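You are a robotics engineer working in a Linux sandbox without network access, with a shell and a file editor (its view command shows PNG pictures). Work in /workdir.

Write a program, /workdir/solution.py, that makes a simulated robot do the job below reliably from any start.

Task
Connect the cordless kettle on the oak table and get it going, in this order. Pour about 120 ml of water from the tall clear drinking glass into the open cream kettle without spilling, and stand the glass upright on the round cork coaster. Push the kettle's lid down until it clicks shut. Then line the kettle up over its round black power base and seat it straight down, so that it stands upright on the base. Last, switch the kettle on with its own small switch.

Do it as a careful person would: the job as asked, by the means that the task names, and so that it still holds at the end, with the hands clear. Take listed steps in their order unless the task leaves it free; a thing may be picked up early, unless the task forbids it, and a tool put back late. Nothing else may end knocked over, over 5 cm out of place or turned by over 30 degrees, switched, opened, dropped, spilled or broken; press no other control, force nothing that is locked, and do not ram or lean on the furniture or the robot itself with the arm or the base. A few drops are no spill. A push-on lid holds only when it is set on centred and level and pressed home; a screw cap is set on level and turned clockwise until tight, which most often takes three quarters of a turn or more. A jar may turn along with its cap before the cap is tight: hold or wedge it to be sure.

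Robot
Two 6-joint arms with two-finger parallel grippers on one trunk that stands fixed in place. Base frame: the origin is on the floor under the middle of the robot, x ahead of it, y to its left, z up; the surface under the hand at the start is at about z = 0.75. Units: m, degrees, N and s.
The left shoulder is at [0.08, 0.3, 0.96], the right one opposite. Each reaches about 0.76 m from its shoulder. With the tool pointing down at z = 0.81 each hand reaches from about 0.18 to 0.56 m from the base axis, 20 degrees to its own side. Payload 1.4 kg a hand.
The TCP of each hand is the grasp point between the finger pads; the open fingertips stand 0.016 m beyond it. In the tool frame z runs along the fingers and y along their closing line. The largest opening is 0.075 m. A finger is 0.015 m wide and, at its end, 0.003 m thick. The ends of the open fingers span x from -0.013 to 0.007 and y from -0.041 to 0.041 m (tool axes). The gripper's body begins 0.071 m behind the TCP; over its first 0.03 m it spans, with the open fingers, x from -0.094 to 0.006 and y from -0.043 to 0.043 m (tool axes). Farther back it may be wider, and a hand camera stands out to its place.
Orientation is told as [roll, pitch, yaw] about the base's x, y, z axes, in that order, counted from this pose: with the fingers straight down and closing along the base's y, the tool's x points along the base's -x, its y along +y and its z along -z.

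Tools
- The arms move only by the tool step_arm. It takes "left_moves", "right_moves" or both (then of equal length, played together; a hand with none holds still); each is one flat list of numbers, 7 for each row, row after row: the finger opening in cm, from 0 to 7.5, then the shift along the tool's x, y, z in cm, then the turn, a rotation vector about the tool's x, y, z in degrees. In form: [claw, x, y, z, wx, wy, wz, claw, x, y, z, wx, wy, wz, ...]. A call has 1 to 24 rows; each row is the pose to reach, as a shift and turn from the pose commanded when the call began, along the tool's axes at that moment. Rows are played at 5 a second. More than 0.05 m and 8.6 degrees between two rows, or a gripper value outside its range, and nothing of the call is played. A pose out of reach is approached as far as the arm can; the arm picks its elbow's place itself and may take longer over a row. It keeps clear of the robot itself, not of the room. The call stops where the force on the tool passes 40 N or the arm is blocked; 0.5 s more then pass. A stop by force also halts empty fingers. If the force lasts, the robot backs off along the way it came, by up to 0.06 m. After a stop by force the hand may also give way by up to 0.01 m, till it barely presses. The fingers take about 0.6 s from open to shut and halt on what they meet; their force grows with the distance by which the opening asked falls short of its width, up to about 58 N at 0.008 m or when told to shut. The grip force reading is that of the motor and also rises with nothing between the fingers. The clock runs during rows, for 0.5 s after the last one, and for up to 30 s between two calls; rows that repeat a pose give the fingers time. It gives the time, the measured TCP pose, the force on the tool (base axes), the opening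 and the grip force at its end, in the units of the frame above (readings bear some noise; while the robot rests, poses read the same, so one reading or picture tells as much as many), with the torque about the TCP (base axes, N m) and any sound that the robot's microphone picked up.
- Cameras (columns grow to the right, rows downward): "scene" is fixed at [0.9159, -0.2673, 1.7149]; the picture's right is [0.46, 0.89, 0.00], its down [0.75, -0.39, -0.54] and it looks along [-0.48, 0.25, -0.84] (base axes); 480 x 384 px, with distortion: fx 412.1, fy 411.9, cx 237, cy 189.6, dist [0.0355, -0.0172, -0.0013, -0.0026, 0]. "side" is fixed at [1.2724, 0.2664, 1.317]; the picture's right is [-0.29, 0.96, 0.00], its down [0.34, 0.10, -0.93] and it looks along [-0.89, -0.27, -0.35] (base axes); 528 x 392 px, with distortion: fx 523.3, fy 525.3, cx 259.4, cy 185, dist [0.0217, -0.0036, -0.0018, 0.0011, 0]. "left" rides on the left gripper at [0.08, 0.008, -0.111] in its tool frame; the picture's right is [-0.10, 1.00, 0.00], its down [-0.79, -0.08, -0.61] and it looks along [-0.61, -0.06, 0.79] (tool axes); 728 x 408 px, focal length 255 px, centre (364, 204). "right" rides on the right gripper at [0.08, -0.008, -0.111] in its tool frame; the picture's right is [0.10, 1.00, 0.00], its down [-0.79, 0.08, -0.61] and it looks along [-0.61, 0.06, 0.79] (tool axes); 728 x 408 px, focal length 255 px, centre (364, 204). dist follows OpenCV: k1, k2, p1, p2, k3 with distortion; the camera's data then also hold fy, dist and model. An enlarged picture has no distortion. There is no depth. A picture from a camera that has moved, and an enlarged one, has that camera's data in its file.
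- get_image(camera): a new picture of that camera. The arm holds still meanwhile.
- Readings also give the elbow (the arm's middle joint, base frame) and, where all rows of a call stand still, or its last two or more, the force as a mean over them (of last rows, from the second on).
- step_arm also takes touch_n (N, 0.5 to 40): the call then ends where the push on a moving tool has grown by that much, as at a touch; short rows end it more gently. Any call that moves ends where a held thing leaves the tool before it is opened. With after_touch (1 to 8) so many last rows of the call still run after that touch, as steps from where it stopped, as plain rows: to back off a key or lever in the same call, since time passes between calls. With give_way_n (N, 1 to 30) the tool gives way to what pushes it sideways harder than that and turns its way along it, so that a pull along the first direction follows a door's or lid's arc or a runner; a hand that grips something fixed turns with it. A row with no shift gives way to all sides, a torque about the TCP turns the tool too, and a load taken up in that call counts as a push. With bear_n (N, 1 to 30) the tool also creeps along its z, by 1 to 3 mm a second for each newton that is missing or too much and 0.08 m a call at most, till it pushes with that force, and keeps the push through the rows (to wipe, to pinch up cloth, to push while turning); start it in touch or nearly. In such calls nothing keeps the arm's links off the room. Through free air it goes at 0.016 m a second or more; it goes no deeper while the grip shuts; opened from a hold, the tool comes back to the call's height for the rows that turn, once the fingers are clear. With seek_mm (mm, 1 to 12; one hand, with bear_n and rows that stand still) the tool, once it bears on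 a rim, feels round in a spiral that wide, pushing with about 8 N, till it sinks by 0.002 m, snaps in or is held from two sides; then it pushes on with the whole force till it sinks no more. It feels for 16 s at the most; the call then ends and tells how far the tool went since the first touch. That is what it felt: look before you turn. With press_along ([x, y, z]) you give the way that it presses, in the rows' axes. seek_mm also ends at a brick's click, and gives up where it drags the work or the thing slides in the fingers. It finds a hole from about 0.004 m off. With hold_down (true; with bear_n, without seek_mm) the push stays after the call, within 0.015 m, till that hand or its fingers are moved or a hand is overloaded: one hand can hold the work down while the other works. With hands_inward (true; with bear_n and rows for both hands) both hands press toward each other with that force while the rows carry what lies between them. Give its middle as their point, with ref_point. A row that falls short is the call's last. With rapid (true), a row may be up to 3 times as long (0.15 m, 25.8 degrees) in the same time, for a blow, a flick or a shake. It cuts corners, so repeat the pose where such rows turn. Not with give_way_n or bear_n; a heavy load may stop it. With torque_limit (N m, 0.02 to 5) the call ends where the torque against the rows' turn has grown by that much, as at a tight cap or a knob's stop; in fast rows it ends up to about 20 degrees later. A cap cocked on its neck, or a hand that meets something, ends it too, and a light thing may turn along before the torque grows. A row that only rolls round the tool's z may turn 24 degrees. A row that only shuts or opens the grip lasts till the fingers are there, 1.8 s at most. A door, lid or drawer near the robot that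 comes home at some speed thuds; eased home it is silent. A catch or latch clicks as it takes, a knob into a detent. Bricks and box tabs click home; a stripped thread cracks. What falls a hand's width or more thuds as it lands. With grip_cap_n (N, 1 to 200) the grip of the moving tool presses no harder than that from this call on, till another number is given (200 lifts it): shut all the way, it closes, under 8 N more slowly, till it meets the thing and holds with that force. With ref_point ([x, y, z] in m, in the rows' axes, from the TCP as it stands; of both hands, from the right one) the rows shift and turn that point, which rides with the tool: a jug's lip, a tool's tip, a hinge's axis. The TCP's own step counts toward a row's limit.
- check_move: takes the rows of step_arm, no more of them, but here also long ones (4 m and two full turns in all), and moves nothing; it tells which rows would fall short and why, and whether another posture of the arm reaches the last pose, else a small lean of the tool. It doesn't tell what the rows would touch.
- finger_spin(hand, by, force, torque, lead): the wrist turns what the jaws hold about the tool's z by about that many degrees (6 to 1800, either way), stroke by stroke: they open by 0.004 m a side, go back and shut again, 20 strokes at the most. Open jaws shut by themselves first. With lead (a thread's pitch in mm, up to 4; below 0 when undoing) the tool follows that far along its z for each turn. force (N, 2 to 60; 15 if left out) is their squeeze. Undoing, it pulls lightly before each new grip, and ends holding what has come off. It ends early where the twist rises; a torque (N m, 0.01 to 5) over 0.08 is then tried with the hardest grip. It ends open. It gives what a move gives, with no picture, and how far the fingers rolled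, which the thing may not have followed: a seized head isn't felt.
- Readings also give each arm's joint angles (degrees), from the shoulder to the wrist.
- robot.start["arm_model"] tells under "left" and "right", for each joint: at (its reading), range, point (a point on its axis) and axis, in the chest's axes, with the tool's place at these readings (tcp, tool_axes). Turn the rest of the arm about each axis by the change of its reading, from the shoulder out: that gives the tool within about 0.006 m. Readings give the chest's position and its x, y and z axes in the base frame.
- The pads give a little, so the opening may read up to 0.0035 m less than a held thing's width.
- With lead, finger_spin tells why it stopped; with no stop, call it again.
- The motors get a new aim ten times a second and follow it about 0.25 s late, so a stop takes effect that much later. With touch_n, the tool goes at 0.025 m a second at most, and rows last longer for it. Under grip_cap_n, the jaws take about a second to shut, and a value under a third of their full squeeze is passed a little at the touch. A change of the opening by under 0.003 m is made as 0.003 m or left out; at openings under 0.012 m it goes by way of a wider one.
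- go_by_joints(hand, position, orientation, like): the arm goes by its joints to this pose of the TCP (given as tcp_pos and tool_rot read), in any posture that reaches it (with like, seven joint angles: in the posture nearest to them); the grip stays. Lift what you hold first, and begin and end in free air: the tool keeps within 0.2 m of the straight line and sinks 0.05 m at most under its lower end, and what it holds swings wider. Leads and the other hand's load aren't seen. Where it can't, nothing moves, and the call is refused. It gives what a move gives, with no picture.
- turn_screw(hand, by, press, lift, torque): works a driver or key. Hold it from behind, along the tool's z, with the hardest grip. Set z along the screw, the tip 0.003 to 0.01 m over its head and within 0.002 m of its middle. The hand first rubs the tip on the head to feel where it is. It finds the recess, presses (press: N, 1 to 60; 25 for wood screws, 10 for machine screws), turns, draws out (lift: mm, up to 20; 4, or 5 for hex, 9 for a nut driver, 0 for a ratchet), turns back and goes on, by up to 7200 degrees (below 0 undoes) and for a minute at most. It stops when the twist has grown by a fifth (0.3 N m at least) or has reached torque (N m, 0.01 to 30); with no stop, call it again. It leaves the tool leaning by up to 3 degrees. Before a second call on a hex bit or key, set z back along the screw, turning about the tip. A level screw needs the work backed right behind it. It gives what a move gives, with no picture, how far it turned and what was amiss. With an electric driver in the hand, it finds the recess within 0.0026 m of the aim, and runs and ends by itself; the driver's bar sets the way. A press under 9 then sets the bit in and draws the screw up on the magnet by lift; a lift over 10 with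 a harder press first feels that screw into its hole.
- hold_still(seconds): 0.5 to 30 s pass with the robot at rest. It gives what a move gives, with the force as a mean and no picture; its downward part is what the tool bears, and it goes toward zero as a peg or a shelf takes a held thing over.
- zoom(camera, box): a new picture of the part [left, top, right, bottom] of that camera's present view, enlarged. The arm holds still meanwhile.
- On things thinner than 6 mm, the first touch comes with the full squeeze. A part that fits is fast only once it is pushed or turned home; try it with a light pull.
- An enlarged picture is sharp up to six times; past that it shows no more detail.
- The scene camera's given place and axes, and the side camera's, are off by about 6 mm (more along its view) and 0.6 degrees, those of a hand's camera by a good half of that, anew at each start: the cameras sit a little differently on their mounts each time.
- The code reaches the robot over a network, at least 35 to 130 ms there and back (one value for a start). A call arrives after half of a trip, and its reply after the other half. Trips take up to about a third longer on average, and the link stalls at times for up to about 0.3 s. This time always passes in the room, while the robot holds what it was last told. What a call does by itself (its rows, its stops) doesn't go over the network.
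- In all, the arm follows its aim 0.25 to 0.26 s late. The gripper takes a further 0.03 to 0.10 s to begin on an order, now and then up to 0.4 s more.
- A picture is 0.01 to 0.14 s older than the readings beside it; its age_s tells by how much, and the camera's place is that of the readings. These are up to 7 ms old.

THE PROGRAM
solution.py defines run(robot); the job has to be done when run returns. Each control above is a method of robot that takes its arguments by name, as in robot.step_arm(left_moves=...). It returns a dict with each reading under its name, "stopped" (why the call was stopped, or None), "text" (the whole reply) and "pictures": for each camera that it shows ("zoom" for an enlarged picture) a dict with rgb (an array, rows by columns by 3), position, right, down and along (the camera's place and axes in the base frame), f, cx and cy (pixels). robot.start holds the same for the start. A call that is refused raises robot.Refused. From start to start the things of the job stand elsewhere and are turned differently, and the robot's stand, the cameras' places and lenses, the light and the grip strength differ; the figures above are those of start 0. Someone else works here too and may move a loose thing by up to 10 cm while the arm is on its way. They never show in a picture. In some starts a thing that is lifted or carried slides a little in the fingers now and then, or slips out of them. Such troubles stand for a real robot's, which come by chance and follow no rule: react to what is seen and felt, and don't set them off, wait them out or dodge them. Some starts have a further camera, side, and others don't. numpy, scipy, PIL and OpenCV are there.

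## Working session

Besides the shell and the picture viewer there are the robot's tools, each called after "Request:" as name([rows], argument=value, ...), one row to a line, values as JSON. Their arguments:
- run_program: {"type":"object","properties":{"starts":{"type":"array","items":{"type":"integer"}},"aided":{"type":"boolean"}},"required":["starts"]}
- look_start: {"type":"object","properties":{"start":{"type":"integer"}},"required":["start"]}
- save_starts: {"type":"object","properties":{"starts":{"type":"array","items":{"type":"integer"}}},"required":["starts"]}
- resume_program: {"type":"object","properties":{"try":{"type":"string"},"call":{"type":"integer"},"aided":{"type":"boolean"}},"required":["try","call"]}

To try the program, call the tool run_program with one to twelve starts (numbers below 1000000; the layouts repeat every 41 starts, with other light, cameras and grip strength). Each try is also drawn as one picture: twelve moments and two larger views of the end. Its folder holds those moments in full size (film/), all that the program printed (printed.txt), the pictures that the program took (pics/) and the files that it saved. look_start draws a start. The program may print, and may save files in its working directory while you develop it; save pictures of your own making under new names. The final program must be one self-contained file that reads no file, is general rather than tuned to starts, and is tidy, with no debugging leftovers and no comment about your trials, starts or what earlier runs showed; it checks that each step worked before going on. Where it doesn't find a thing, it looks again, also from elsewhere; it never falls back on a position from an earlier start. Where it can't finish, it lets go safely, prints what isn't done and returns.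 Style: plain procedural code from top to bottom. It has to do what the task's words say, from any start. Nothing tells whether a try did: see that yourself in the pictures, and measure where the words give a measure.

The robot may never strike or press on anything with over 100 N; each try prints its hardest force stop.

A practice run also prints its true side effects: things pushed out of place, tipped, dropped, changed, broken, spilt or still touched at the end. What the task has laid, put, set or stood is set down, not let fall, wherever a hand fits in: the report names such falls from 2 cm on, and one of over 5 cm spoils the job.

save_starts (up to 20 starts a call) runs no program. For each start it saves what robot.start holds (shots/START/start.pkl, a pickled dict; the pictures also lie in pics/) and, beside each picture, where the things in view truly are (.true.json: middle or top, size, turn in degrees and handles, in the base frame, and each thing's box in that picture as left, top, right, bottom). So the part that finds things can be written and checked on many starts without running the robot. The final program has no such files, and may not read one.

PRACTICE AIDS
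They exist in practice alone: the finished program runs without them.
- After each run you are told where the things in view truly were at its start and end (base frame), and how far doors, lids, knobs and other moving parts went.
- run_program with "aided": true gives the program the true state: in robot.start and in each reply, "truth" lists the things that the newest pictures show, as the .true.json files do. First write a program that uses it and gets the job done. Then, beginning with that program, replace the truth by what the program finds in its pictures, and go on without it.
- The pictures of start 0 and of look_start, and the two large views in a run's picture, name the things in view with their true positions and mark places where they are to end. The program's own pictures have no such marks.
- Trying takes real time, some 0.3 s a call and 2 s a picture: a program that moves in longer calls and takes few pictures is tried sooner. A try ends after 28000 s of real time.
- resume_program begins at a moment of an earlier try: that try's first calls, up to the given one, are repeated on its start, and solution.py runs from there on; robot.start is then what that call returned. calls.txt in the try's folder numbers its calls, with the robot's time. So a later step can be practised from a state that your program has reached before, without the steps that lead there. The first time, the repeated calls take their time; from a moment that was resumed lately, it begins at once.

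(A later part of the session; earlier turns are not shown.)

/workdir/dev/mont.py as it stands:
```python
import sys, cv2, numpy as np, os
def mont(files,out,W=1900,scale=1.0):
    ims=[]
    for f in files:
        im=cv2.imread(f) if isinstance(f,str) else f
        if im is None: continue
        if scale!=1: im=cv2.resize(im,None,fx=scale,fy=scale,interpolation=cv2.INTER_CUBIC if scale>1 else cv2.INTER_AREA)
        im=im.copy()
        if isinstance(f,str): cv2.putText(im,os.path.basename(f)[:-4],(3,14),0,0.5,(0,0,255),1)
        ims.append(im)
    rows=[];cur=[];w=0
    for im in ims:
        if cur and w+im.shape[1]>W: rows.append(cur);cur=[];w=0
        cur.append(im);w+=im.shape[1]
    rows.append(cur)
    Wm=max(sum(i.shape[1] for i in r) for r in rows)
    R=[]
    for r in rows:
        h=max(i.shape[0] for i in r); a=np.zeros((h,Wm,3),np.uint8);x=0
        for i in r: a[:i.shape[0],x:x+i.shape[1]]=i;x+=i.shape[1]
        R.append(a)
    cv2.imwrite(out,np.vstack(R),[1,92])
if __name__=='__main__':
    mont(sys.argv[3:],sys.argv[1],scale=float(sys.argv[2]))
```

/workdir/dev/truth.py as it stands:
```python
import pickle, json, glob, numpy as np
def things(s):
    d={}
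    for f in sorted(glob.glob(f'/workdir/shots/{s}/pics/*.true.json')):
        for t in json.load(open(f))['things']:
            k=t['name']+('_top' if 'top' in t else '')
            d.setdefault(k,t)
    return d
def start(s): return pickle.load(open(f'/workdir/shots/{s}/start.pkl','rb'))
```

```bash
cd /workdir; sed -n 1,300p src/p5*
```

```text
# ---------------------------------------------------------------- the kettle's place

# With its handle to the left, the kettle is open to the right hand and handy for the left one.
HANDY = at(0.48, 0.02, TABLE) @ rot(2, 95 * DEG)


def sliding_grips():
    """Ways onto the handle and the rim for sliding the kettle round, with opening, width and a cost."""
    aside, down = grid(np.arange(-60, 61, 15) * DEG, np.array([30, 45]) * DEG)
    handle = at(0.123, 0, 0.11) @ pointing(np.pi + aside, down) @ at(z=0.002)
    grips = [(grip @ at(z=[-0.075, -0.035, 0]), 0.05, 0.023, 0.001 * abs(turn)) for grip, turn in zip(handle, aside)]
    for side in (-1, 1) * (now["lid"] > 0):
        rim = rot(2, side * 142 * DEG) @ at(0.058, 0, 0.184) @ rot(1, -6 * DEG) @ pointing(-side * np.pi / 2, 40 * DEG)
        grips.append((at(z=np.array([0.07, 0.04, 0])) @ rim, 0.04, 0.009, 0.005))
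    return grips


def awkwardness(T):
    crowding = sum(np.maximum(0.19 - apart(T, pose(name)), 0) for name in ("glass", "coaster"))
    return 0.03 * np.abs(wrap(yaw_of(T) - yaw_of(HANDY))) + 0.15 * apart(T, HANDY) + 0.25 * crowding


def best_stroke(least_gain):
    """The hand, grip and path that bring the kettle nearest to its handy place in one go."""
    K = pose("kettle")
    spots = np.vstack([HANDY[:2, 3] + [(0, 0), (0.04, 0), (-0.04, 0), (0, 0.04), (0.04, 0.04), (-0.04, 0.04)], K[:2, 3]])
    spot, share = grid(np.arange(len(spots)), [1, 0.8, 0.55, 0.3])
    t = np.linspace(0, 1, 9)[1:]
    x, y = K[:2, 3, None, None] + (spots[spot] - K[:2, 3]).T[..., None] * t
    paths = at(x, y, TABLE) @ rot(2, yaw_of(K) + wrap(yaw_of(HANDY) - yaw_of(K)) * share[:, None] * t)
    gains = awkwardness(K) - awkwardness(paths[:, -1])
    paths, gains = paths[gains > least_gain], gains[gains > least_gain]
    best = (0.0, None)
    for hand in HANDS:
        for ways, opening, width, cost in sliding_grips() * (len(paths) > 0):
            merits = rate(hand, (K @ ways)[None], opening, "kettle")
            if merits[0] > 0:
                merits = np.minimum(merits, rate(hand, paths @ ways[-1], width, "kettle", ways[-1]))
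                merits = np.minimum(merits, rate(hand, paths[:, -1:] @ ways[0], opening, "kettle", ways[0]))
                merits = np.where(merits > 0, merits + gains - cost - 0.004 * (hand == "right"), -1)
                if merits.max() > best[0]:
                    best = merits.max(), (hand, ways, opening, width, paths[merits.argmax()])
    return best[1]


def make_handy(needs):
    """Slide the kettle round on the table until the arms have room for all that is still to come."""
    for strokes_left in range(4, -1, -1):
        least = min(plan()[0] for plan in needs)
        stroke = best_stroke(0.002 if least < 0.004 else 0.007) if least < 0.012 and strokes_left else None
        if stroke is None:
            break
        hand, ways, opening, width, path = stroke
        reach(hand, "kettle", ways, opening)
        grasp(hand, "kettle", opening, width)
        carry(path, 0.0, 0.012, 4 * DEG)
        if tilt_of(pose("kettle")) > 2.5 * DEG:
            carry([at(*pose("kettle")[:2, 3], TABLE) @ rot(2, yaw_of(pose("kettle")))], 0.0, 0.006, 2 * DEG)
        let_go()
        observe("kettle", [look(hand)] + look_at("kettle", [other_hand(hand)]))
        travel(hand, survey_poses(hand)[0], WIDEST)
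    if least < 0:
        raise RuntimeError("the kettle cannot be brought to a handy place")


# ---------------------------------------------------------------- pouring

WANTED_DROP = 120e-6 / (np.pi * BORE ** 2)
FULL_GLASS, WATER_PER_METRE = 4.7, 9810 * np.pi * BORE ** 2  # newtons
# The ways onto the glass, the best first: the hand comes level or from above, to one of several grips.
GLASS_WAYS = [at(-np.array(back), 0, height + np.array(up)) @ pointing(0, down * DEG)
              for back, up in (([0.075, 0.04, 0], [0, 0, 0]), ([0.03, 0.02, 0], [0.105, 0.045, 0]))
              for height, down in ((0.1, 24), (0.105, 28), (0.115, 32), (0.095, 20))]
HEADINGS = np.arange(-80, 91, 7) * DEG
# At each tilt of the glass: how far its lip is past the kettle's middle, and how high over the rim.
POUR_TILTS = np.array([0, 30, 50, 62, 75, 91]) * DEG
POUR_LIP = [-0.1, -0.085, -0.055, -0.022, -0.02, -0.02], [0.06, 0.06, 0.06, 0.048, 0.04, 0.04]


def pour_poses(toward, spin, tilt):
    past, over = [np.interp(tilt, POUR_TILTS, values) for values in POUR_LIP]
    lip = at(*pose("kettle")[:3, 3]) @ rot(2, toward) @ at(past, 0, KETTLE_HEIGHT + over)
    return lip @ rot(1, tilt) @ at(-GLASS_RADIUS, 0, -GLASS_HEIGHT) @ rot(2, spin)


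def plan_pour(grip):
    """The merit of the best way to pour, its direction, and how the hand is turned against that."""
    toward, spin = grid(np.arange(60, 131, 7) * DEG, np.arange(-55, -4, 10) * DEG)
    poses = pour_poses(toward[:, None], spin[:, None], POUR_TILTS)
    merits = rate("right", poses @ grip, 2 * GLASS_RADIUS, "glass", grip, FULL_GLASS)
    merits = np.minimum(merits, 2 * (0.047 - sinkage("right", poses[:, -2], "glass", grip, FULL_GLASS)))
    best = np.argmax(merits - 0.003 * np.abs(spin + 30 * DEG) - 0.001 * np.abs(toward - 100 * DEG))
    return merits[best], toward[best], spin[best]


def glass_merits(T, ways):
    """For each of HEADINGS, how well the hand can take the glass at T, or leave it there."""
    spots, grip = at(*T[:3, 3]) @ rot(2, HEADINGS)[:, None], ways[-1]
    empty = supposing("glass", T, rate, "right", spots @ ways, WIDEST, "glass")
    laden = rate("right", at(z=np.array([0.025, 0.04])) @ spots @ grip, 2 * GLASS_RADIUS, "glass", grip, FULL_GLASS)
    return np.minimum(empty, laden)


def over_coaster(ways):
    """The merit of the best way to hold the glass just over the coaster, and that pose."""
    top = pose("coaster") @ at(z=COASTER_HEIGHT)
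    merits, poses = glass_merits(top, ways), at(*top[:2, 3], top[2, 3] + 0.028) @ rot(2, HEADINGS)
    best = np.argmax(merits - 0.001 * np.abs(HEADINGS - 40 * DEG))
    return merits[best], poses[best]


def on_show(grip):
    """A free pose in which the glass is held up to the left hand's camera."""
    x, y, z, heading = grid([0.41, 0.37, 0.45, 0.5], [-0.17, -0.13, -0.22, -0.27], [0.06, 0.12], [60, 45, 30])
    poses = at(x, y, TABLE + z) @ rot(2, heading * DEG)
    merits = rate("right", poses[:, None] @ grip, 2 * GLASS_RADIUS, "glass", grip, FULL_GLASS)
    return poses[np.argmax(merits - 0.03 * np.linalg.norm(poses[:, :3, 3] - poses[0, :3, 3], axis=1) + 1e-5 * heading)]


def plan_glass(to_pour=True):
    """The merit, heading and ways for taking the glass, such that they suit the coaster and the pouring too."""
    options = []
    for rank, ways in enumerate(GLASS_WAYS):
        merit, goal = over_coaster(ways)
        if to_pour:
            merit, goal = min(merit, plan_pour(ways[-1])[0]), on_show(ways[-1])
        merits = np.minimum(glass_merits(pose("glass"), ways), merit + 0.003)
        options += [(merit - 0.0007 * rank - 0.001 * abs(heading - yaw_of(goal)), heading, ways, goal)
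                    for merit, heading in zip(merits, HEADINGS) if merit > 0]
    for option in sorted(options, key=lambda option: -option[0]):
        _, heading, ways, goal = option
        paths = carry_paths(at(*pose("glass")[:2, 3], TABLE + 0.03) @ rot(2, heading), goal)[0]
        if rate("right", paths @ ways[-1], 2 * GLASS_RADIUS, "glass", ways[-1], FULL_GLASS).max() > 0:
            return option
    return -1, None, None, None


def take_glass(to_pour):
    """Set the left hand to watch, then take the glass with the right one and lift it."""
    merit, heading, ways, goal = plan_glass(to_pour)
    if merit < 0:
        raise RuntimeError("there is no way to take the glass")
    stops = list(at(*pose("glass")[:3, 3]) @ rot(2, heading) @ ways)
    if to_pour:
        stops += list(pour_poses(*plan_pour(ways[-1])[1:], POUR_TILTS) @ ways[-1])
    watch("left", "glass", goal, stops + [goal @ ways[-1]])
    now["x"][SLOT["glass"]][5] = heading
    reach("right", "glass", ways, WIDEST)
    grasp("right", "glass", WIDEST, 0.059)
    lift(0.035, glass_weight())


def glass_weight():
    return FULL_GLASS - WATER_PER_METRE * (now["full"] - now["level"])


def wedges():
    """Tilts of the glass, and the levels at which the water stops running out at them."""
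    tilts, x = np.linspace(60, 89, 200)[:, None] * DEG, np.linspace(-BORE, BORE, 200)
    depth = GLASS_HEIGHT - GLASS_FLOOR + 0.003 / np.cos(tilts) - (BORE - x) * np.tan(tilts)
    levels = GLASS_FLOOR + np.average(np.maximum(depth, 0), 1, np.sqrt(np.maximum(BORE ** 2 - x ** 2, 0)))
    return tilts[:, 0], np.minimum.accumulate(levels)


def tilt_that_keeps(level):
    tilts, levels = wedges()
    return np.interp(-level, -levels, tilts)


def read_level(cameras, lowest, highest, enough):
    """The water's level by one camera after another until it is clear enough; None if none shows it."""
    readings = []
    for camera in cameras:
        if sum(weight for _, weight in readings) < enough:
            level, clear = water_level(look_at("glass", [camera])[0], lowest, highest)
            readings += [(level, clear - 0.06)] * int(clear > 0.08)
    if not readings:
        return None
    levels, weights = np.array(sorted(readings)).T
    return levels[np.searchsorted(np.cumsum(weights), weights.sum() / 2)]


def level_at_first():
    """Read the level in the standing glass; if it does not show, take one hand after the other nearer."""
    level = read_level(["right", "left"] + fixed_cameras(), 0.058, 0.14, 0.4)
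    for hand in HANDS:
        if level is None:
            watch(hand, "glass", pose("glass"), [tool_pose(other_hand(hand))])
            observe("glass", [look(hand)])
            level = read_level([hand], 0.058, 0.14, 0.4)
            travel(hand, survey_poses(hand)[0], WIDEST)
    if level is None:
        raise RuntimeError("the water's level is not to be seen")
    return level


def level_in_hand(expected, doubt):
    """Hold the glass up to the left camera, let the water come to rest and read its level, if it shows."""
    now["trim"]["right"] = np.zeros(6)
    carry(way_to(on_show(now["held"]["grip"])))
    call("hold_still", seconds=2.5)
    observe_held([look("right")] + look_at("glass", ["left"]))
    level = read_level(["left"] + fixed_cameras(), expected - doubt, expected + doubt, 0.12)
    return expected if level is None else level


def tip_glass(toward, spin, tilt):
    """Tip the glass over the kettle, wait while the water runs, and right it again."""
    before, slow = glass_weight(), min(tilt_that_keeps(now["level"]) - 3 * DEG, tilt - 3 * DEG)
    after = FULL_GLASS - WATER_PER_METRE * WANTED_DROP
    try:
        carry(pour_poses(toward, spin, np.linspace(0, slow, 16)))
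        ahead = np.clip(slow - tilt_of(pose("glass")), -4 * DEG, 4 * DEG)
        aims = np.linspace(slow, tilt + ahead - 0.7 * DEG, 8)
        carry(pour_poses(toward, spin, aims), np.linspace(before, after, 8), 0.004, 1 * DEG)
        for _ in range(5):
            call("hold_still", seconds=1.0)
            follow()
            lacking = tilt - tilt_of(pose("glass"))
            if lacking < 0.25 * DEG:
                break
            aims = aims[-1:] + min(lacking, 1.5 * DEG)
            carry(pour_poses(toward, spin, aims), None, 0.004, 1 * DEG)
        call("hold_still", seconds=2.0)
    finally:
        follow()
        now["tipped"] = tilt_of(pose("glass"))
        now["level"] = min(now["level"], np.interp(now["tipped"] - now["lag"], *wedges()))
        if still_held():
            carry(pour_poses(toward, spin, np.linspace(now["tipped"], 0, 16)), glass_weight())


def pour():
    """Pour in a few goes, reading the level after each and learning from it how far to tip."""
    if now["full"] is None:
        see_lid()
        if now["lid"] == 0:
            raise RuntimeError("the kettle is not open")
        now["full"] = now["level"] = level_at_first()
    make_handy([plan_glass, plan_lid, plan_carry])
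    take_glass(True)
    for _ in range(7):
        if now["tipped"] is None:
            now["full"] = now["level"] = level_in_hand(now["level"], 0.007)
        else:
            now["level"] = level_in_hand(now["level"], 0.016)
            now["lag"] = np.clip(now["tipped"] - tilt_that_keeps(now["level"]), -2 * DEG, 5 * DEG)
        goal = now["full"] - WANTED_DROP
        if now["level"] < goal + 0.003:
            print(f"Poured about {(now['full'] - now['level']) / WANTED_DROP * 120:.0f} ml.")
            return
        for _ in range(4):
            merit, toward, spin = plan_pour(now["held"]["grip"])
            if merit < 0:
                raise RuntimeError("there is no room to pour")
            carry(way_to(pour_poses(toward, spin, 0.0)))
            if observe("kettle", look_at("kettle", ["left"])) < 0.015:
                tip_glass(toward, spin, tilt_that_keeps(goal + 0.01 * (now["tipped"] is None)) + now["lag"])
                break
    raise RuntimeError("the water is not down to its mark")


def plan_coaster():
    grip = now["held"]["grip"]
    merit, goal = over_coaster(np.array([grip @ now["way_out"]["right"], grip]))
    if merit < 0:
        raise RuntimeError("the coaster is out of reach")
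    return goal


def stand_glass():
    """Stand the glass in the middle of the coaster, and see that it is there."""
    if now["held"] is None:
        if apart(pose("glass"), pose("coaster")) < 0.014:
            return
        take_glass(False)
    else:
        goal = plan_coaster()
        watch("left", "coaster", goal, np.array([pose("glass"), goal]) @ now["held"]["grip"])
        observe("coaster", look_at("coaster", ["left"]))
    for _ in range(4):
        goal = plan_coaster()
        carry(way_to(goal))
        views = [look("right")] + look_at("glass", ["left"], 0.04)
        observe_held(views)
        moved = observe("coaster", views)
        learn_trim("right")
        if moved < 0.015:
            break
    set_down(at(*pose("coaster")[:2, 3], TABLE + COASTER_HEIGHT - 0.001) @ rot(2, yaw_of(goal)))
    let_go()
    views = [look("right")] + look_at("glass", ["left"], 0.04)
    observe("coaster", views)
    observe("glass", views)
    if apart(pose("glass"), pose("coaster")) > 0.014:
        raise RuntimeError("the glass is not in the middle of the coaster")
    travel("right", survey_poses("right")[0], WIDEST)
```

```bash
cd /workdir; sed -n 300,600p src/p5*; cat dev/harness.py dev/mk.sh dev/ed.py
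```

```text
# ---------------------------------------------------------------- the lid

def best_of(paths, opening, cost):
    """The merit of the best of some paths on the kettle for the left hand, and that path."""
    merits = rate("left", pose("kettle") @ paths, opening, "kettle")
    best = np.argmax(merits - cost)
    return merits[best], paths[best]


def plan_lid():
    """Both fingertips come up behind the open lid and push it along its arc."""
    aside, down = grid(np.arange(-40, 41, 10) * DEG, np.array([30, 40, 50]) * DEG)
    spots = lid_pose(LID_OPEN - np.array([0, 0, 8, 16, 24]) * DEG) @ at(-0.02, 0, 0.204 + np.array([0.07, 0.025, 0, 0, 0]))
    paths = at(*spots[:, :3, 3].T) @ pointing(np.pi + aside, down)[:, None] @ at(z=-0.014)
    return best_of(paths, 0.06, 0.004 * np.abs(aside) + 0.004 * np.abs(down - 40 * DEG))


def plan_press():
    heading, down = grid(np.arange(0, 360, 15) * DEG, np.array([45, 55, 65, 75]) * DEG)
    paths = at(-0.008, 0, 0.203 + np.array([0.06, 0.015, 0])) @ pointing(heading, down)[:, None] @ inv(TCP_TO_TIP)
    return best_of(paths, 0.05, -0.005 * down)


def press_until_click(hand, T, depths):
    """Press straight down from a pose, a little deeper each time; tells whether something clicked."""
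    clicks = now["clicks"]
    for depth in depths:
        move(hand, at(z=-depth) @ T, 0.005)
        if now["clicks"] > clicks:
            break
    return now["clicks"] > clicks


def see_lid():
    """Settle from the pictures whether the lid is open or down."""
    views = look_at("kettle", list(HANDS) + fixed_cameras())
    before, results = (now["x"], now["P"]), []
    for angle in (0.0, LID_OPEN):
        now.update(x=before[0].copy(), P=before[1].copy(), shaken=None)
        set_lid(angle)
        results.append((sum(take_in(view, "kettle") for view in views), angle))
    now.update(x=before[0], P=before[1], shaken=None)
    set_lid(max(results)[1])
    observe("kettle", views)


def shut_lid():
    """Push the lid over; unless it has clicked by then, press it home."""
    clicks = now["clicks"]
    see_lid()
    if now["lid"] > 0:
        make_handy([plan_lid])
        path = plan_lid()[1]
        reach("left", "kettle", path[:2], 0.06)
        drive("left", joints_for("left", pose("kettle") @ path[2:]), 0.008, 3 * DEG)
        call("hold_still", seconds=1.0)
        move("left", pose("kettle") @ path[0])
        now["way_out"]["left"] = None
        see_lid()
    if now["lid"] > 0:
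        raise RuntimeError("the lid is still open")
    if now["clicks"] == clicks:
        make_handy([plan_press])
        path = plan_press()[1]
        reach("left", "kettle", path[:2], 0.05)
        press_until_click("left", pose("kettle") @ path[2], np.arange(0.005, 0.031, 0.005))
        move("left", pose("kettle") @ path[0])
        now["way_out"]["left"] = None


# ---------------------------------------------------------------- the base

FULL_KETTLE = 11.3  # newtons
# The fingers pinch the handle and stand against the wall with their tips, which bears the kettle's leverage.
CARRY_WAYS = at([0.112, 0.09, 0.068], 0, [0.222, 0.155, 0.125]) @ pointing(np.pi, 50 * DEG) @ inv(TCP_TO_TIP)
SEAT_YAWS = np.arange(170, 256, 5) * DEG


def plan_seat(grip):
    """The merit of the best way to turn the kettle on its base, and that pose."""
    seats = at(*pose("base")[:2, 3], TABLE + BASE_SEAT) @ rot(2, SEAT_YAWS)[:, None]
    laden = rate("left", at(z=np.array([0.024, 0.036])) @ seats @ grip, 0.02, "kettle", grip, FULL_KETTLE)
    empty = [supposing("kettle", seat, rate, "left", (seat @ CARRY_WAYS)[None], 0.045, "kettle") for seat in seats[:, 0]]
    merits = np.minimum(laden, np.ravel(empty))
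    sunk = sinkage("left", seats[:, 0], "kettle", grip, FULL_KETTLE)
    best = np.argmax(merits - 0.15 * sunk - 0.005 * np.abs(SEAT_YAWS - 220 * DEG))
    return merits[best], seats[best, 0]


def plan_carry():
    """The merit of taking the kettle, with its lid down, where it stands and carrying it to its base."""
    K, grip, lid = pose("kettle"), CARRY_WAYS[-1], now["lid"]
    now["lid"] = 0.0
    merit, seat = plan_seat(grip)
    paths = carry_paths(at(z=0.045) @ upright(K), at(z=0.024) @ seat)[0]
    carrying = rate("left", paths @ grip, 0.02, "kettle", grip, FULL_KETTLE).max()
    taking = rate("left", (K @ CARRY_WAYS)[None], 0.045, "kettle")[0]
    now["lid"] = lid
    return min(merit, carrying, taking), seat


def off_centre():
    return (pose("kettle") - pose("base"))[:2, 3]


def is_seated():
    return np.linalg.norm(off_centre()) < 0.007 and tilt_of(pose("kettle")) < 5.5 * DEG


def look_at_seat():
    """Update the held kettle and its base from all sides; gives how far the base has gone."""
    views = [look(camera, (pose("base") @ at(z=0.07))[:3, 3], 0.19) for camera in ["right"] + fixed_cameras()]
    views.insert(0, look("left"))
    observe_held(views)
    return observe("base", views)


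def seat_kettle():
    """Carry the kettle over its base, line it up and lower it; if it lands off centre, lift it and aim off."""
    if is_seated():
        return
    make_handy([plan_carry])
    stops = np.array([pose("kettle"), at(z=0.03) @ plan_carry()[1]]) @ CARRY_WAYS[-1]
    watch("right", "base", at(z=0.06) @ pose("base"), stops)
    observe("base", look_at("base", ["right"]))
    reach("left", "kettle", CARRY_WAYS, 0.045)
    set_opening("left", 0.028)
    move("left", pose("kettle") @ at(-0.015) @ CARRY_WAYS[-1], 0.005)
    grasp("left", "kettle", 0.045, 0.021)
    lift(0.045, FULL_KETTLE)
    observe_held([look("left")] + look_at("kettle", ["right"]))
    learn_trim("left")
    drift = np.zeros(2)
    for _ in range(4):
        for _ in range(4):
            merit, seat = plan_seat(now["held"]["grip"])
            if merit < 0:
                raise RuntimeError("the base is out of reach")
            seat = at(*-drift) @ seat
            carry(np.concatenate([way_to(at(z=0.024) @ seat), [at(z=0.036) @ seat]]), None, 0.045, 8 * DEG)
            look_at_seat()
            learn_trim("left")
            if np.linalg.norm(off_centre() + drift) < 0.006:
                break
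        set_down(at(*pose("base")[:2, 3] - drift, seat[2, 3]) @ rot(2, yaw_of(seat)))
        look_at_seat()
        if is_seated():
            break
        drift = np.clip(drift + off_centre(), -0.015, 0.015)
        lift(0.036, FULL_KETTLE)
    else:
        raise RuntimeError("the kettle does not land in the middle of its base")
    let_go()
    views = [look("left")] + look_at("base", ["right"] + fixed_cameras(), 0.05)
    observe("base", views)
    observe("kettle", views)
    if not is_seated():
        raise RuntimeError("the kettle is not seated on its base")


# ---------------------------------------------------------------- the switch

def lamp_is_lit():
    """Whether the left camera shows the blue lamp on the switch's paddle."""
    paddle = pose("kettle") @ SWITCH
    view = look("left", paddle[:3, 3], 0.04)
    corners = project(view, place(paddle, rings((0.016, 0.003), (0.016, -0.012))))
    inside = cv2.fillConvexPoly(np.zeros_like(view["free"]), cv2.convexHull(corners.astype(np.int32)), 1)
    red, _, blue = view["rgb"][inside > 0].T
    return np.sum(blue - red > 35) > 0.001 * len(red) + 5


def switch_on():
    """Press the paddle down with the shut fingers until it clicks, and see that its lamp stays lit."""
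    seat_kettle()
    aside, down = grid(np.arange(-60, 61, 15) * DEG, np.array([35, 45, 55]) * DEG)
    tips = SWITCH @ at(0.004, 0, 0.003 + np.array([0.05, 0.02, 0])) @ pointing(np.pi + aside, down)[:, None]
    merit, path = best_of(tips @ inv(TCP_TO_TIP), 0.0, 0.003 * np.abs(aside) + 0.005 * np.abs(down - 45 * DEG))
    if merit < 0:
        raise RuntimeError("the switch is out of reach")
    reach("left", "kettle", path[:2], 0.0)
    if not lamp_is_lit():
        press_until_click("left", pose("kettle") @ path[2], np.arange(0.002, 0.017, 0.002))
    move("left", pose("kettle") @ path[0])
    now["way_out"]["left"] = None
    if not lamp_is_lit():
        raise RuntimeError("the switch's lamp is not lit")


# ---------------------------------------------------------------- the job

STEPS = [("pouring the water into the kettle", pour), ("standing the glass on the coaster", stand_glass),
         ("shutting the lid", shut_lid), ("seating the kettle on its base", seat_kettle),
         ("switching the kettle on", switch_on)]


def begin(robot):
    now.update(robot=robot, reply=robot.start, clicks=0, wall=0.475, wanted={}, held=None)
    now.update(full=None, level=None, tipped=None, lag=1.0 * DEG)
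    now.update(aim={hand: read_pose(hand) for hand in HANDS}, trim={hand: np.zeros(6) for hand in HANDS},
               opening=dict.fromkeys(HANDS, WIDEST), way_out=dict.fromkeys(HANDS), shunned={hand: [] for hand in HANDS})
    begin_estimate()
    now["whole"] = {camera: make_view(camera, picture) for camera, picture in robot.start["pictures"].items()}
    for hand in HANDS:
        rise(hand)
        take_in(dict(now["whole"][hand], free=np.ones_like(now["whole"][hand]["free"])), "fingers")


def put_back():
    """Stand what is held where it was taken, or else right where it is."""
    held = now["held"]
    if held["weight"] > 0 and still_held():
        follow()
        goal = held["home"]
        try:
            carry(np.concatenate([way_to(at(z=0.025) @ goal), [at(z=0.037) @ goal]]), None, 0.04, 8 * DEG)
        except RuntimeError:
            goal = at(*pose(held["name"])[:2, 3], TABLE) @ rot(2, yaw_of(pose(held["name"])))
        if still_held():
            set_down(goal)


def clear_hands():
    """Put down and let go of what is held, and take both hands up and away."""
    moves = [put_back, let_go] * (now["held"] is not None)
    moves += [lambda hand=hand: withdraw(hand) for hand in HANDS]
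    for action in moves:
        try:
            action()
        except (RuntimeError, now["robot"].Refused) as trouble:
            print(f"While clearing the hands: {trouble}.")


def withdraw(hand):
    draw_back(hand)
    travel(hand, survey_poses(hand)[0], WIDEST)


def run(robot):
    begin(robot)
    for number, (words, step) in enumerate(STEPS):
        for attempt in range(5):
            try:
                if attempt:
                    survey(["kettle", "base", "coaster", "glass"])
                know_all()
                now["wall"] = max(now["wall"], pose("base")[1, 3] + 0.165) if number + attempt == 0 else now["wall"]
                step()
                break
            except (RuntimeError, robot.Refused) as trouble:
                print(f"Trouble with {words}: {trouble}.")
                clear_hands()
        else:
            print("Not done: " + "; ".join(words for words, _ in STEPS[number:]) + ".")
            return
    clear_hands()
    print("All steps are done.")


# ======== development harness (not part of the final program)
import pickle, time, traceback, zlib
np.set_printoptions(precision=3, suppress=True, linewidth=200)
H = dict(log=[], truth={}, t0=time.time(), n=0)
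TN = {'kettle': 'kettle', 'base': 'kettle base', 'coaster': 'coaster', 'glass': 'tall glass', 'bowl': 'sugar bowl'}
def note_truth(r):
    for t in r.get("truth") or []:
        H["truth"][t["name"] + ("_top" if "top" in t else "")] = dict(t, n=H['n'])
def slim(r):
    r = {k: v for k, v in r.items() if k != 'truth'}
    if r.get('pictures'):
        r['pictures'] = {c: dict(p, rgb=cv2.imencode('.png', np.asarray(p['rgb'], np.uint8))[1].tobytes()) for c, p in r['pictures'].items()}
    return r
class Spy:
    def __init__(s, robot):
        s.r = robot; s.start = robot.start; s.Refused = robot.Refused; note_truth(robot.start)
        H['log'].append(dict(name='start', kw={}, r=slim(robot.start), truth=dict(H['truth'])))
    def __getattr__(s, name):
        def f(**kw):
            r = getattr(s.r, name)(**kw); H['n'] += 1; note_truth(r)
            H['log'].append(dict(name=name, kw=kw, r=slim(r), truth=dict(H['truth']), aim=dict(now.get('aim', {})), wanted=dict(now.get('wanted', {})),
                state={k: (now[k].copy() if hasattr(now[k], 'copy') else now[k]) for k in ('x', 'P', 'known', 'lid', 'held') if k in now} if r.get('pictures') else dict(x=now['x'].copy())))
            odd = [l for l in r['text'].split('\n') if l.startswith('heard') or 'out of reach' in l]
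            if odd or r.get('stopped'): say('!!', r.get('stopped') or '', odd)
            return r
        return f
TR = []
def say(*a): TR.append('#%d %.0fs ' % (H['n'], now['reply']['time']) + ' '.join(map(str, a)))
def terr(name):
    t = H['truth'].get(TN[name])
    if t is None or name not in now['known']: return ''
    c = (pose(name) @ (at(0.0315, 0, 0.1) if name == 'kettle' else at(z=0.088 * (name == 'glass'))))[:3, 3]
    return 'est %s y%.0f t%.1f | true err %s foot %.3f y%.0f t%.1f age %d' % (pose(name)[:3, 3], yaw_of(pose(name)) / DEG, tilt_of(pose(name)) / DEG, ((c - t['centre'])[:2] * 1000).round(), t['foot_top_z'][0], t['yaw'], t['tilt'], H['n'] - t['n'])
MER = []
def wrapf(fn, show):
    f = globals()[fn]
    def g(*a, **k):
        if fn in ('observe', 'observe_held', 'find', 'see_lid'): del MER[:]
        try: r = f(*a, **k)
        except Exception as e: say(fn, 'RAISED', repr(e)[:150], ' '.join(MER) if fn[0] == 'o' else ''); raise
        t = show(r, *a)
        if t is not None: say(fn, t)
        return r
    globals()[fn] = g
def gr(): g = now['held']['grip']; return 'grip %s down %.1f roll %.1f w %.4f' % ((g[:3, 3] * 1000).round(), -np.arcsin(g[2, 2]) / DEG, np.arcsin(g[2, 1]) / DEG, read_opening(now['held']['hand']))
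wrapf('take_in', lambda r, v, n: MER.append('%s:%.2f' % (v['camera'][:2], r)) if n != 'fingers' else None)
wrapf('find', lambda r, n, *a: '%s %s %s %s' % (n, r, ' '.join(MER[-8:]), terr(n)))
wrapf('observe', lambda r, n, *a: '%s %.0fmm %s %s' % (n, r * 1000, ' '.join(MER[:5]), terr(n)))
wrapf('observe_held', lambda r, *a: '%s %s %s' % (' '.join(MER), gr(), terr(now['held']['name'])))
wrapf('see_lid', lambda r, *a: '%.0f' % (now['lid'] / DEG))
wrapf('grasp', lambda r, h, n, *a: '%s %s %s' % (h, n, gr()))
wrapf('let_go', lambda r: '')
wrapf('learn_trim', lambda r, h: '%.0fmm %s' % (r * 1000, (now['trim'][h] / DEG).round(1)))
wrapf('water_level', lambda r, v, *a: '%s %.1f clear %.2f' % (v['camera'], r[0] * 1000, r[1]))
wrapf('tip_glass', lambda r, *a: '%s tipped %.1f predicted %.1f' % ((np.array(a) / DEG).round(1), now['tipped'] / DEG, 1000 * now['level']))
wrapf('level_in_hand', lambda r, *a: '%.1f (expected %.1f)' % (1000 * r, 1000 * a[0]))
wrapf('lamp_is_lit', lambda r: str(r))
wrapf('carry', lambda r, *a: 'W %.1f lag %.0fmm %s' % (now['held']['weight'], 1000 * np.linalg.norm(read_pose(now['held']['hand'])[:3, 3] - now['aim'][now['held']['hand']][:3, 3]), terr(now['held']['name'])))
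wrapf('press_until_click', lambda r, *a: str(r))
real_run = run
def run(robot):
    try: real_run(Spy(robot))
    except Exception: traceback.print_exc(file=__import__('sys').stdout)
    finally:
        pickle.dump(H['log'], open('log.pkl', 'wb')); open('trace.txt', 'w').write('\n'.join(TR) + '\n'); print('calls', H['n'], 'sim', now['reply']['time'], 'real %.0f cpu %.0f' % (time.time() - H['t0'], time.process_time()))
#!/bin/bash
cd /workdir; if [ "$1" = final ]; then cat src/p[1-9].py > solution.py; else cat src/p[1-9].py "$@" dev/harness.py > solution.py; fi; python -c "import ast;ast.parse(open('solution.py').read())"; wc -l solution.py
def sub(f, old, new):
    f='/workdir/'+f; s=open(f).read(); assert s.count(old)==1,(f,s.count(old),old[:60]); open(f,'w').write(s.replace(old,new))
def between(f, a, b, new):
    f='/workdir/'+f; s=open(f).read(); i=s.index(a); j=s.index(b,i) if b else len(s); open(f,'w').write(s[:i]+new+s[j:])
```

```bash
cd /workdir; ls runs runs/021 runs/021/* | head -80; for s in runs/021/*/; do echo $s; cat $s/printed.txt | head -8; done
```

```text
runs:
003_start0
004_start0
005_start0
006_start0
007_start0
008_start0
009_start0
010_start0
011_start0
012_start0
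013_start0
014_start0
015_start7
016_start1
016_start12
016_start15
016_start17
016_start19
016_start20
016_start22
016_start32
016_start38
016_start4
016_start5
016_start9
017_start2
017_start4
018_start0
018_start1
018_start4
018_start5
018_start6
018_start7
018_start8
018_start9
019_start0
020_start0
021_start0
021_start1
021_start10
021_start11
021_start12
021_start19
021_start3
021_start5
runs/021/*/ls: cannot access 'runs/021': No such file or directory
ls: cannot access 'runs/021/*': No such file or directory
cat: 'runs/021/*//printed.txt': No such file or directory
```

```bash
cd /workdir; ls runs/021_start0; for s in 0 1 3 5 10 11 12 19; do echo == $s; cat runs/021_start$s/printed.txt | head -8; grep -E "tip_glass|level_in_hand|water_level" runs/021_start$s/trace.txt | cut -c1-100; done
```

```text
calls.txt
film
film.png
log.pkl
pics
printed.txt
solution.py
trace.txt
== 0
Poured about 117 ml.
All steps are done.
calls 166 sim 234.5 real 836 cpu 46
#22 14s water_level right 80.7 clear 0.84
#53 83s water_level left 79.7 clear 0.49
#53 83s level_in_hand 79.7 (expected 80.7)
#62 105s tip_glass [123. -35.  84.] tipped 84.5 predicted 38.8
#67 110s water_level left 36.2 clear 0.32
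#67 110s level_in_hand 36.2 (expected 38.8)
#78 131s tip_glass [116.  -45.   85.6] tipped 85.6 predicted 31.4
#83 137s water_level left 32.7 clear 0.39
#83 137s level_in_hand 32.7 (expected 31.4)
== 1
Poured about 118 ml.
All steps are done.
calls 188 sim 261.7 real 878 cpu 45
#22 14s water_level right 95.4 clear 0.01
#23 14s water_level left 78.2 clear 0.15
#24 14s water_level scene 76.5 clear 0.46
#75 112s water_level left 78.1 clear 0.51
#75 112s level_in_hand 78.1 (expected 76.5)
#84 133s tip_glass [116.  -55.   84.4] tipped 84.4 predicted 39.4
#89 138s water_level left 37.7 clear 0.25
#89 138s level_in_hand 37.7 (expected 39.4)
#100 161s tip_glass [116.  -55.   86.2] tipped 86.3 predicted 29.1
#105 167s water_level left 30.6 clear 0.46
#105 167s level_in_hand 30.6 (expected 29.1)
== 3
Poured about 122 ml.
All steps are done.
calls 194 sim 279.8 real 942 cpu 49
#22 14s water_level right 78.0 clear 0.65
#70 104s water_level left 77.9 clear 0.35
#70 104s level_in_hand 77.9 (expected 78.0)
#79 125s tip_glass [116.  -45.   84.4] tipped 84.7 predicted 38.2
#84 131s water_level left 36.4 clear 0.39
#84 131s level_in_hand 36.4 (expected 38.2)
#93 151s tip_glass [116.  -45.   86.2] tipped 86.1 predicted 29.8
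#98 157s water_level left 32.5 clear 0.56
#98 157s level_in_hand 32.5 (expected 29.8)
#107 178s tip_glass [116.  -45.   86.8] tipped 86.6 predicted 30.5
#112 183s water_level left 28.9 clear 0.66
#112 183s level_in_hand 28.9 (expected 30.5)
== 5
Poured about 125 ml.
All steps are done.
calls 179 sim 266.6 real 838 cpu 53
#22 14s water_level right 82.4 clear 0.76
#71 114s water_level left 82.5 clear 0.19
#71 114s level_in_hand 82.5 (expected 82.4)
#80 137s tip_glass [116.  -45.   83.5] tipped 83.5 predicted 43.8
#85 142s water_level left 45.7 clear 0.45
#85 142s level_in_hand 45.7 (expected 43.8)
#94 163s tip_glass [116.  -55.   85.9] tipped 85.7 predicted 35.1
#99 169s water_level left 32.1 clear 0.45
#99 169s level_in_hand 32.1 (expected 35.1)
== 10
Poured about 113 ml.
All steps are done.
calls 165 sim 230.3 real 777 cpu 46
#22 14s water_level right 77.4 clear 0.81
#54 84s water_level left 77.4 clear 0.47
#54 84s level_in_hand 77.4 (expected 77.4)
#63 104s tip_glass [116.  -45.   84.5] tipped 84.7 predicted 38.0
#68 110s water_level left 33.5 clear 0.37
#68 110s level_in_hand 33.5 (expected 38.0)
#77 130s tip_glass [116.  -45.   85.7] tipped 85.7 predicted 29.1
#82 135s water_level left 31.9 clear 0.30
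#82 135s level_in_hand 31.9 (expected 29.1)
== 11
Poured about 115 ml.
All steps are done.
calls 167 sim 248.9 real 780 cpu 46
#22 15s water_level right 80.3 clear 0.84
#55 91s water_level left 80.3 clear 0.45
#55 91s level_in_hand 80.3 (expected 80.3)
#66 114s tip_glass [116.  -45.   83.9] tipped 84.0 predicted 41.6
#71 120s water_level left 38.2 clear 0.33
#71 120s level_in_hand 38.2 (expected 41.6)
#80 140s tip_glass [116.  -35.   85.3] tipped 85.1 predicted 32.8
#85 146s water_level left 34.0 clear 0.45
#85 146s level_in_hand 34.0 (expected 32.8)
== 12
Poured about 115 ml.
All steps are done.
calls 156 sim 213.4 real 731 cpu 46
#22 15s water_level right 80.9 clear 0.82
#53 87s water_level left 81.5 clear 0.39
#53 87s level_in_hand 81.5 (expected 80.9)
#66 111s tip_glass [102.  -35.   83.7] tipped 83.9 predicted 41.9
#71 116s water_level left 35.2 clear 0.42
#71 116s level_in_hand 35.2 (expected 41.9)
== 19
Poured about 120 ml.
Trouble with standing the glass on the coaster: the glass is not in the middle of the coaster.
All steps are done.
calls 199 sim 282.0 real 888 cpu 55
#22 14s water_level right 76.3 clear 0.84
#53 87s water_level left 72.6 clear -0.03
#54 87s water_level scene 0.0 clear -1.00
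#55 87s water_level side 76.3 clear -0.11
#55 87s level_in_hand 76.3 (expected 76.3)
#64 110s tip_glass [123.  -35.   84.7] tipped 85.1 predicted 35.9
#69 117s water_level left 34.7 clear -0.03
#70 117s water_level scene 0.0 clear -1.00
#71 117s water_level side 35.8 clear -0.09
#71 117s level_in_hand 35.9 (expected 35.9)
#80 138s tip_glass [116.  -45.   86.9] tipped 87.0 predicted 27.8
#85 144s water_level left 19.2 clear -0.03
#86 144s water_level scene 0.0 clear -1.00
#87 144s water_level side 27.7 clear -0.07
#87 144s level_in_hand 27.8 (expected 27.8)
```

```bash
cd /workdir; cut -c1-230 runs/021_start19/trace.txt | sed -n '/level_in_hand/,/see_lid/p' | tail -60
```

```text
#55 87s level_in_hand 76.3 (expected 76.3)
#56 92s carry W 4.7 lag 24mm est [ 0.563 -0.095  0.838] y87 t0.9 | true err [-4.  5.] foot 0.804 y59 t1.0 age 0
#57 92s observe kettle 2mm le:0.13 est [0.491 0.015 0.75 ] y95 t0.0 | true err [ 3. -1.] foot 0.750 y95 t0.0 age 0
#58 96s carry W 4.7 lag 39mm est [ 0.6   -0.149  0.961] y56 t72.4 | true err [-20.  32.] foot 0.914 y42 t72.0 age 0
#59 99s carry W 3.5 lag 35mm est [ 0.597 -0.15   0.99 ] y42 t83.5 | true err [-20.  33.] foot 0.950 y36 t83.0 age 0
#61 102s carry W 3.5 lag 33mm est [ 0.598 -0.15   0.997] y40 t85.2 | true err [-21.  33.] foot 0.958 y35 t85.0 age 0
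#64 110s carry W 3.7 lag 14mm est [ 0.565 -0.094  0.84 ] y88 t1.4 | true err [-3.  3.] foot 0.807 y61 t1.0 age 0
#64 110s tip_glass [123.  -35.   84.7] tipped 85.1 predicted 35.9
#65 114s carry W 3.7 lag 24mm est [ 0.413 -0.171  0.812] y45 t0.3 | true err [-0.  3.] foot 0.773 y18 t2.0 age 0
#68 117s observe_held ri:0.54 le:0.51 grip [  2.   1. 108.] down 22.8 roll -0.7 w 0.0583 est [ 0.413 -0.169  0.805] y45 t0.9 | true err [-1.  4.] foot 0.773 y18 t2.0 age 0
#69 117s water_level left 34.7 clear -0.03
#70 117s water_level scene 0.0 clear -1.00
#71 117s water_level side 35.8 clear -0.09
#71 117s level_in_hand 35.9 (expected 35.9)
#72 121s carry W 3.7 lag 21mm est [ 0.551 -0.104  0.837] y70 t1.4 | true err [-3.  3.] foot 0.807 y43 t3.0 age 0
#73 121s observe kettle 1mm le:0.11 est [0.491 0.014 0.75 ] y95 t0.0 | true err [ 3. -2.] foot 0.750 y95 t0.0 age 0
#74 125s carry W 3.7 lag 22mm est [ 0.578 -0.165  0.993] y35 t80.1 | true err [-16.  33.] foot 0.960 y29 t81.0 age 0
#75 127s carry W 3.5 lag 21mm est [ 0.577 -0.166  1.012] y29 t86.2 | true err [-15.  33.] foot 0.982 y27 t87.0 age 0
#77 130s carry W 3.5 lag 21mm est [ 0.576 -0.166  1.013] y29 t86.9 | true err [-15.  33.] foot 0.984 y27 t88.0 age 0
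#80 138s carry W 3.5 lag 13mm est [ 0.554 -0.102  0.841] y71 t1.6 | true err [-3.  1.] foot 0.811 y44 t3.0 age 0
#80 138s tip_glass [116.  -45.   86.9] tipped 87.0 predicted 27.8
#81 141s carry W 3.5 lag 24mm est [ 0.412 -0.167  0.811] y46 t0.4 | true err [0. 1.] foot 0.774 y19 t2.0 age 0
#84 144s observe_held ri:0.00 le:0.52 grip [  1.   1. 112.] down 24.4 roll -1.0 w 0.0583 est [ 0.413 -0.164  0.806] y46 t1.7 | true err [1. 2.] foot 0.774 y19 t2.0 age 0
#85 144s water_level left 19.2 clear -0.03
#86 144s water_level scene 0.0 clear -1.00
#87 144s water_level side 27.7 clear -0.07
#87 144s level_in_hand 27.8 (expected 27.8)
#91 148s observe coaster 2mm le:0.00 ri:0.00 sc:0.34 est [ 0.536 -0.215  0.75 ] y0 t0.0 | true err [3. 1.] foot 0.750 y-84 t0.0 age 0
#92 151s carry W 3.5 lag 28mm est [ 0.538 -0.214  0.791] y19 t1.3 | true err [2. 0.] foot 0.763 y-8 t2.0 age 0
#94 151s observe_held ri:0.34 le:0.43 grip [  0.   1. 117.] down 22.6 roll -1.2 w 0.0583 est [ 0.531 -0.214  0.78 ] y19 t1.3 | true err [-1.  1.] foot 0.763 y-8 t2.0 age 0
#94 151s observe coaster 1mm ri:0.00 le:0.25 est [ 0.536 -0.217  0.75 ] y0 t0.0 | true err [ 3. -1.] foot 0.750 y-84 t0.0 age 0
#94 151s learn_trim 3mm [ 0.   0.4 -0.6  0.6 -0.8  0.5]
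#95 154s carry W 0.0 lag 21mm est [ 0.551 -0.213  0.772] y17 t2.8 | true err [-3.  2.] foot 0.755 y-10 t5.0 age 0
#98 159s let_go 
#100 159s observe coaster 1mm ri:0.00 le:0.24 est [ 0.537 -0.218  0.75 ] y0 t0.0 | true err [ 4. -2.] foot 0.750 y-84 t0.0 age 0
#101 159s observe glass 8mm ri:-0.30 le:0.19 sc:0.46 est [ 0.558 -0.213  0.756] y17 t0.0 | true err [0. 3.] foot 0.756 y-10 t0.0 age 0
#112 168s find kettle True le:0.29 ri:0.35 ri:0.41 sc:0.30 sc:0.34 si:0.28 si:0.30 est [0.49  0.016 0.75 ] y95 t0.0 | true err [2. 1.] foot 0.750 y95 t0.0 age 0
#112 168s find base True le:0.43 ri:0.42 ri:0.00 sc:0.00 sc:0.17 si:0.00 si:0.34 est [0.4   0.328 0.75 ] y0 t0.0 | true err [2. 1.] foot 0.750 y-166 t0.0 age 0
#112 168s find coaster True le:0.53 ri:0.41 ri:0.44 sc:0.31 sc:0.00 si:0.37 si:0.39 est [ 0.535 -0.214  0.75 ] y0 t0.0 | true err [2. 2.] foot 0.750 y-84 t0.0 age 0
#112 168s find glass True si:-0.27 le:-0.06 ri:0.10 ri:0.10 sc:0.50 sc:0.00 si:0.36 si:0.30 est [ 0.561 -0.214  0.756] y17 t0.0 | true err [3. 2.] foot 0.756 y-10 t0.0 age 0
#115 181s observe glass 1mm ri:0.24 est [ 0.56  -0.214  0.756] y4 t0.0 | true err [2. 2.] foot 0.756 y-10 t0.0 age 0
#115 181s learn_trim 6mm [ 0.3 -0.1  0.9 -0.4 -0.6  0.5]
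#117 182s observe glass 1mm ri:0.36 est [ 0.559 -0.214  0.756] y4 t0.0 | true err [1. 2.] foot 0.756 y-10 t0.0 age 0
#117 182s learn_trim 5mm [-0.   0.4 -0.6  1.  -0.3  0.3]
#119 184s observe glass 1mm ri:0.49 est [ 0.558 -0.215  0.756] y4 t0.0 | true err [0. 1.] foot 0.756 y-10 t0.0 age 0
#119 184s learn_trim 2mm [-0.2  0.4 -0.9  1.1  0.4 -0.2]
#121 188s grasp right glass grip [ 0. -1. 99.] down 24.5 roll 0.1 w 0.0592
#122 190s carry W 3.5 lag 37mm est [ 0.56  -0.215  0.788] y4 t0.1 | true err [2. 1.] foot 0.785 y-10 t0.0 age 0
#123 191s carry W 3.5 lag 36mm est [ 0.539 -0.215  0.781] y4 t0.4 | true err [1. 4.] foot 0.777 y-10 t1.0 age 0
#125 191s observe_held ri:0.44 le:0.37 grip [ 0. -1. 97.] down 24.0 roll 0.2 w 0.0592 est [ 0.538 -0.217  0.782] y4 t1.0 | true err [1. 2.] foot 0.777 y-10 t1.0 age 0
#126 191s observe coaster 1mm ri:0.00 le:0.05 sc:0.32 est [ 0.534 -0.215  0.75 ] y0 t0.0 | true err [1. 1.] foot 0.750 y-84 t0.0 age 0
#126 191s learn_trim 6mm [ 0.3 -0.8  0.2  0.8 -0.2  0.3]
#127 195s carry W 0.0 lag 2mm est [ 0.53  -0.213  0.758] y4 t0.6 | true err [-0.  2.] foot 0.756 y-10 t0.0 age 0
#130 199s let_go 
#132 199s observe coaster 1mm ri:0.16 le:-0.00 est [ 0.533 -0.215  0.75 ] y0 t0.0 | true err [0. 1.] foot 0.750 y-84 t0.0 age 0
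#132 199s observe glass 1mm ri:0.20 le:0.12 est [ 0.531 -0.214  0.756] y4 t0.0 | true err [-0. -0.] foot 0.756 y-10 t0.0 age 0
#138 204s observe kettle 0mm le:0.00 ri:0.42 sc:0.35 si:0.31 est [0.49  0.016 0.75 ] y95 t0.0 | true err [2. 0.] foot 0.750 y95 t0.0 age 0
#138 204s see_lid 82
```

```bash
cd /workdir; cut -c1-200 runs/021_start19/trace.txt | sed -n '/grasp right glass/,/level_in_hand/p' | head -12; cat dev/show.py; cat dev/lib.py | head -60; sed -n 45,58p runs/021_start19/calls.txt | cut -c1-150
```

```text
#47 79s grasp right glass grip [-1.  2. 99.] down 24.4 roll 0.4 w 0.0585
#48 82s carry W 4.7 lag 15mm est [ 0.335 -0.255  0.79 ] y47 t1.7 | true err [6. 0.] foot 0.750 y19 t1.0 age 0
#49 84s carry W 4.7 lag 32mm est [ 0.409 -0.171  0.814] y45 t0.7 | true err [7. 5.] foot 0.771 y18 t2.0 age 0
#52 87s observe_held ri:0.38 le:0.50 grip [  1.   1. 103.] down 22.0 roll -0.6 w 0.0585 est [ 0.4   -0.172  0.806] y46 t2.6 | true err [2. 5.] foot 0.770 y18 t3.0 age 0
#53 87s water_level left 72.6 clear -0.03
#54 87s water_level scene 0.0 clear -1.00
#55 87s water_level side 76.3 clear -0.11
#55 87s level_in_hand 76.3 (expected 76.3)
#121 188s grasp right glass grip [ 0. -1. 99.] down 24.5 roll 0.1 w 0.0592
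#122 190s carry W 3.5 lag 37mm est [ 0.56  -0.215  0.788] y4 t0.1 | true err [2. 1.] foot 0.785 y-10 t0.0 age 0
#123 191s carry W 3.5 lag 36mm est [ 0.539 -0.215  0.781] y4 t0.4 | true err [1. 4.] foot 0.777 y-10 t1.0 age 0
#125 191s observe_held ri:0.44 le:0.37 grip [ 0. -1. 97.] down 24.0 roll 0.2 w 0.0592 est [ 0.538 -0.217  0.782] y4 t1.0 | true err [1. 2.] foot 0.777 y-10 t1.0 age 0
from lib import *
def restore(log,i,after=True):
    l=log[i]; now['reply']=l['reply']; begin_estimate(); st=l['state']
    now.update(x=st['x'].copy(),P=st['P'].copy(),known=set(st['known']),held=st.get('held'),shaken=None); set_lid(st['lid']); return view_of(l)
def shot(log,i,names,w=480,fit=True,plain=False):
    v=restore(log,i); m=[take_in(v,n) if fit else support(v,n) for n in names if n in now['known']]
    im=bgr(v) if plain else draw(v,[n for n in names if n in now['known']]); im=cv2.resize(im,None,fx=w/im.shape[1],fy=w/im.shape[1],interpolation=cv2.INTER_AREA)
    cv2.putText(im,'#%d %s %s'%(i,v['camera'],np.round(m,2)),(4,14),0,0.5,(0,255,255),1); return im
if __name__=='__main__':
    ims=[]
    for a in sys.argv[2:]:
        r,s,names,calls=a.split(':'); log=load(int(r),s)
        ims+=[shot(log,int(i),[n for n in names.split(',') if n],int(sys.argv[1]),plain=not names) for i in calls.split(',')]
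    mont(ims,'../v/a.jpg')
import sys,glob; sys.path.insert(0,'/workdir/dev')
from truth import things,start
from mont import mont
for f in sorted(glob.glob('/workdir/src/p[0-9].py')): exec(compile(open(f).read(),f,'exec'))
import pickle,time
np.set_printoptions(precision=3,suppress=True,linewidth=200)
TN={'kettle':'kettle','base':'kettle base','coaster':'coaster','glass':'tall glass','bowl':'sugar bowl'}
def tpose(th,name):
    t=th[TN[name]]; T=at(*t['centre'][:2],t['foot_top_z'][0])
    return T@rot(2,t['yaw']*DEG)@at(-0.0315) if name=='kettle' else T
def draw(view,names=None,scale=1):
    im=view['rgb'].astype(np.uint8)[:,:,::-1].copy(); im[view['free']==0]=im[view['free']==0]//2+np.array([60,0,0],np.uint8)
    im=cv2.resize(im,None,fx=scale,fy=scale,interpolation=cv2.INTER_CUBIC)
    for n in (now['known'] if names is None else names):
        uv,nn,s,_,_=trace(view,n)
        if len(uv)<2: continue
        sc,fr=[a[0] for a in edge_scores(view,uv[None],nn,s,1.2)]
        for u,c,f in zip(uv,sc,fr):
            if f: cv2.circle(im,tuple(np.round(((u+.5)*scale-.5)*16).astype(int)),18,(0,255,0) if c>0.4 else (0,0,255),-1,shift=4)
    return im
def load(run,s='*'):
    f=glob.glob('/workdir/runs/%03d_start%s/log.pkl'%(run,s))[0]; log=pickle.load(open(f,'rb')); rep=None
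    for l in log:
        if 'left_tcp_pos' in l['r']: rep=l['r']
        l['reply']=rep
    return log
def pic(p): return dict(p,rgb=cv2.imdecode(np.frombuffer(p['rgb'],np.uint8),1))
def view_of(l,c=None):
    now['reply']=l['reply']; k=c or list(l['r']['pictures'])[0]
    return make_view(c or l['kw']['camera'],pic(l['r']['pictures'][k]))
def bgr(v): return v['rgb'].astype(np.uint8)[:,:,::-1].copy()

def runs(run): return sorted(int(f.split('start')[1].split('/')[0]) for f in glob.glob('/workdir/runs/%03d_start*/log.pkl'%run))
def err(th,n,T):
    E=inv(tpose(th,n))@T; return np.linalg.norm(E[:2,3])*1000,six_of(E)[5]/DEG
45 76.3 s get_image
46 77.7 s step_arm
47 79.3 s step_arm
48 81.8 s step_arm
49 84.1 s step_arm
50 87.2 s hold_still
51 87.4 s get_image
52 87.5 s zoom
53 88.0 s zoom
54 88.3 s zoom
55 88.5 s zoom
56 91.6 s step_arm
57 91.8 s zoom
58 95.6 s step_arm
```

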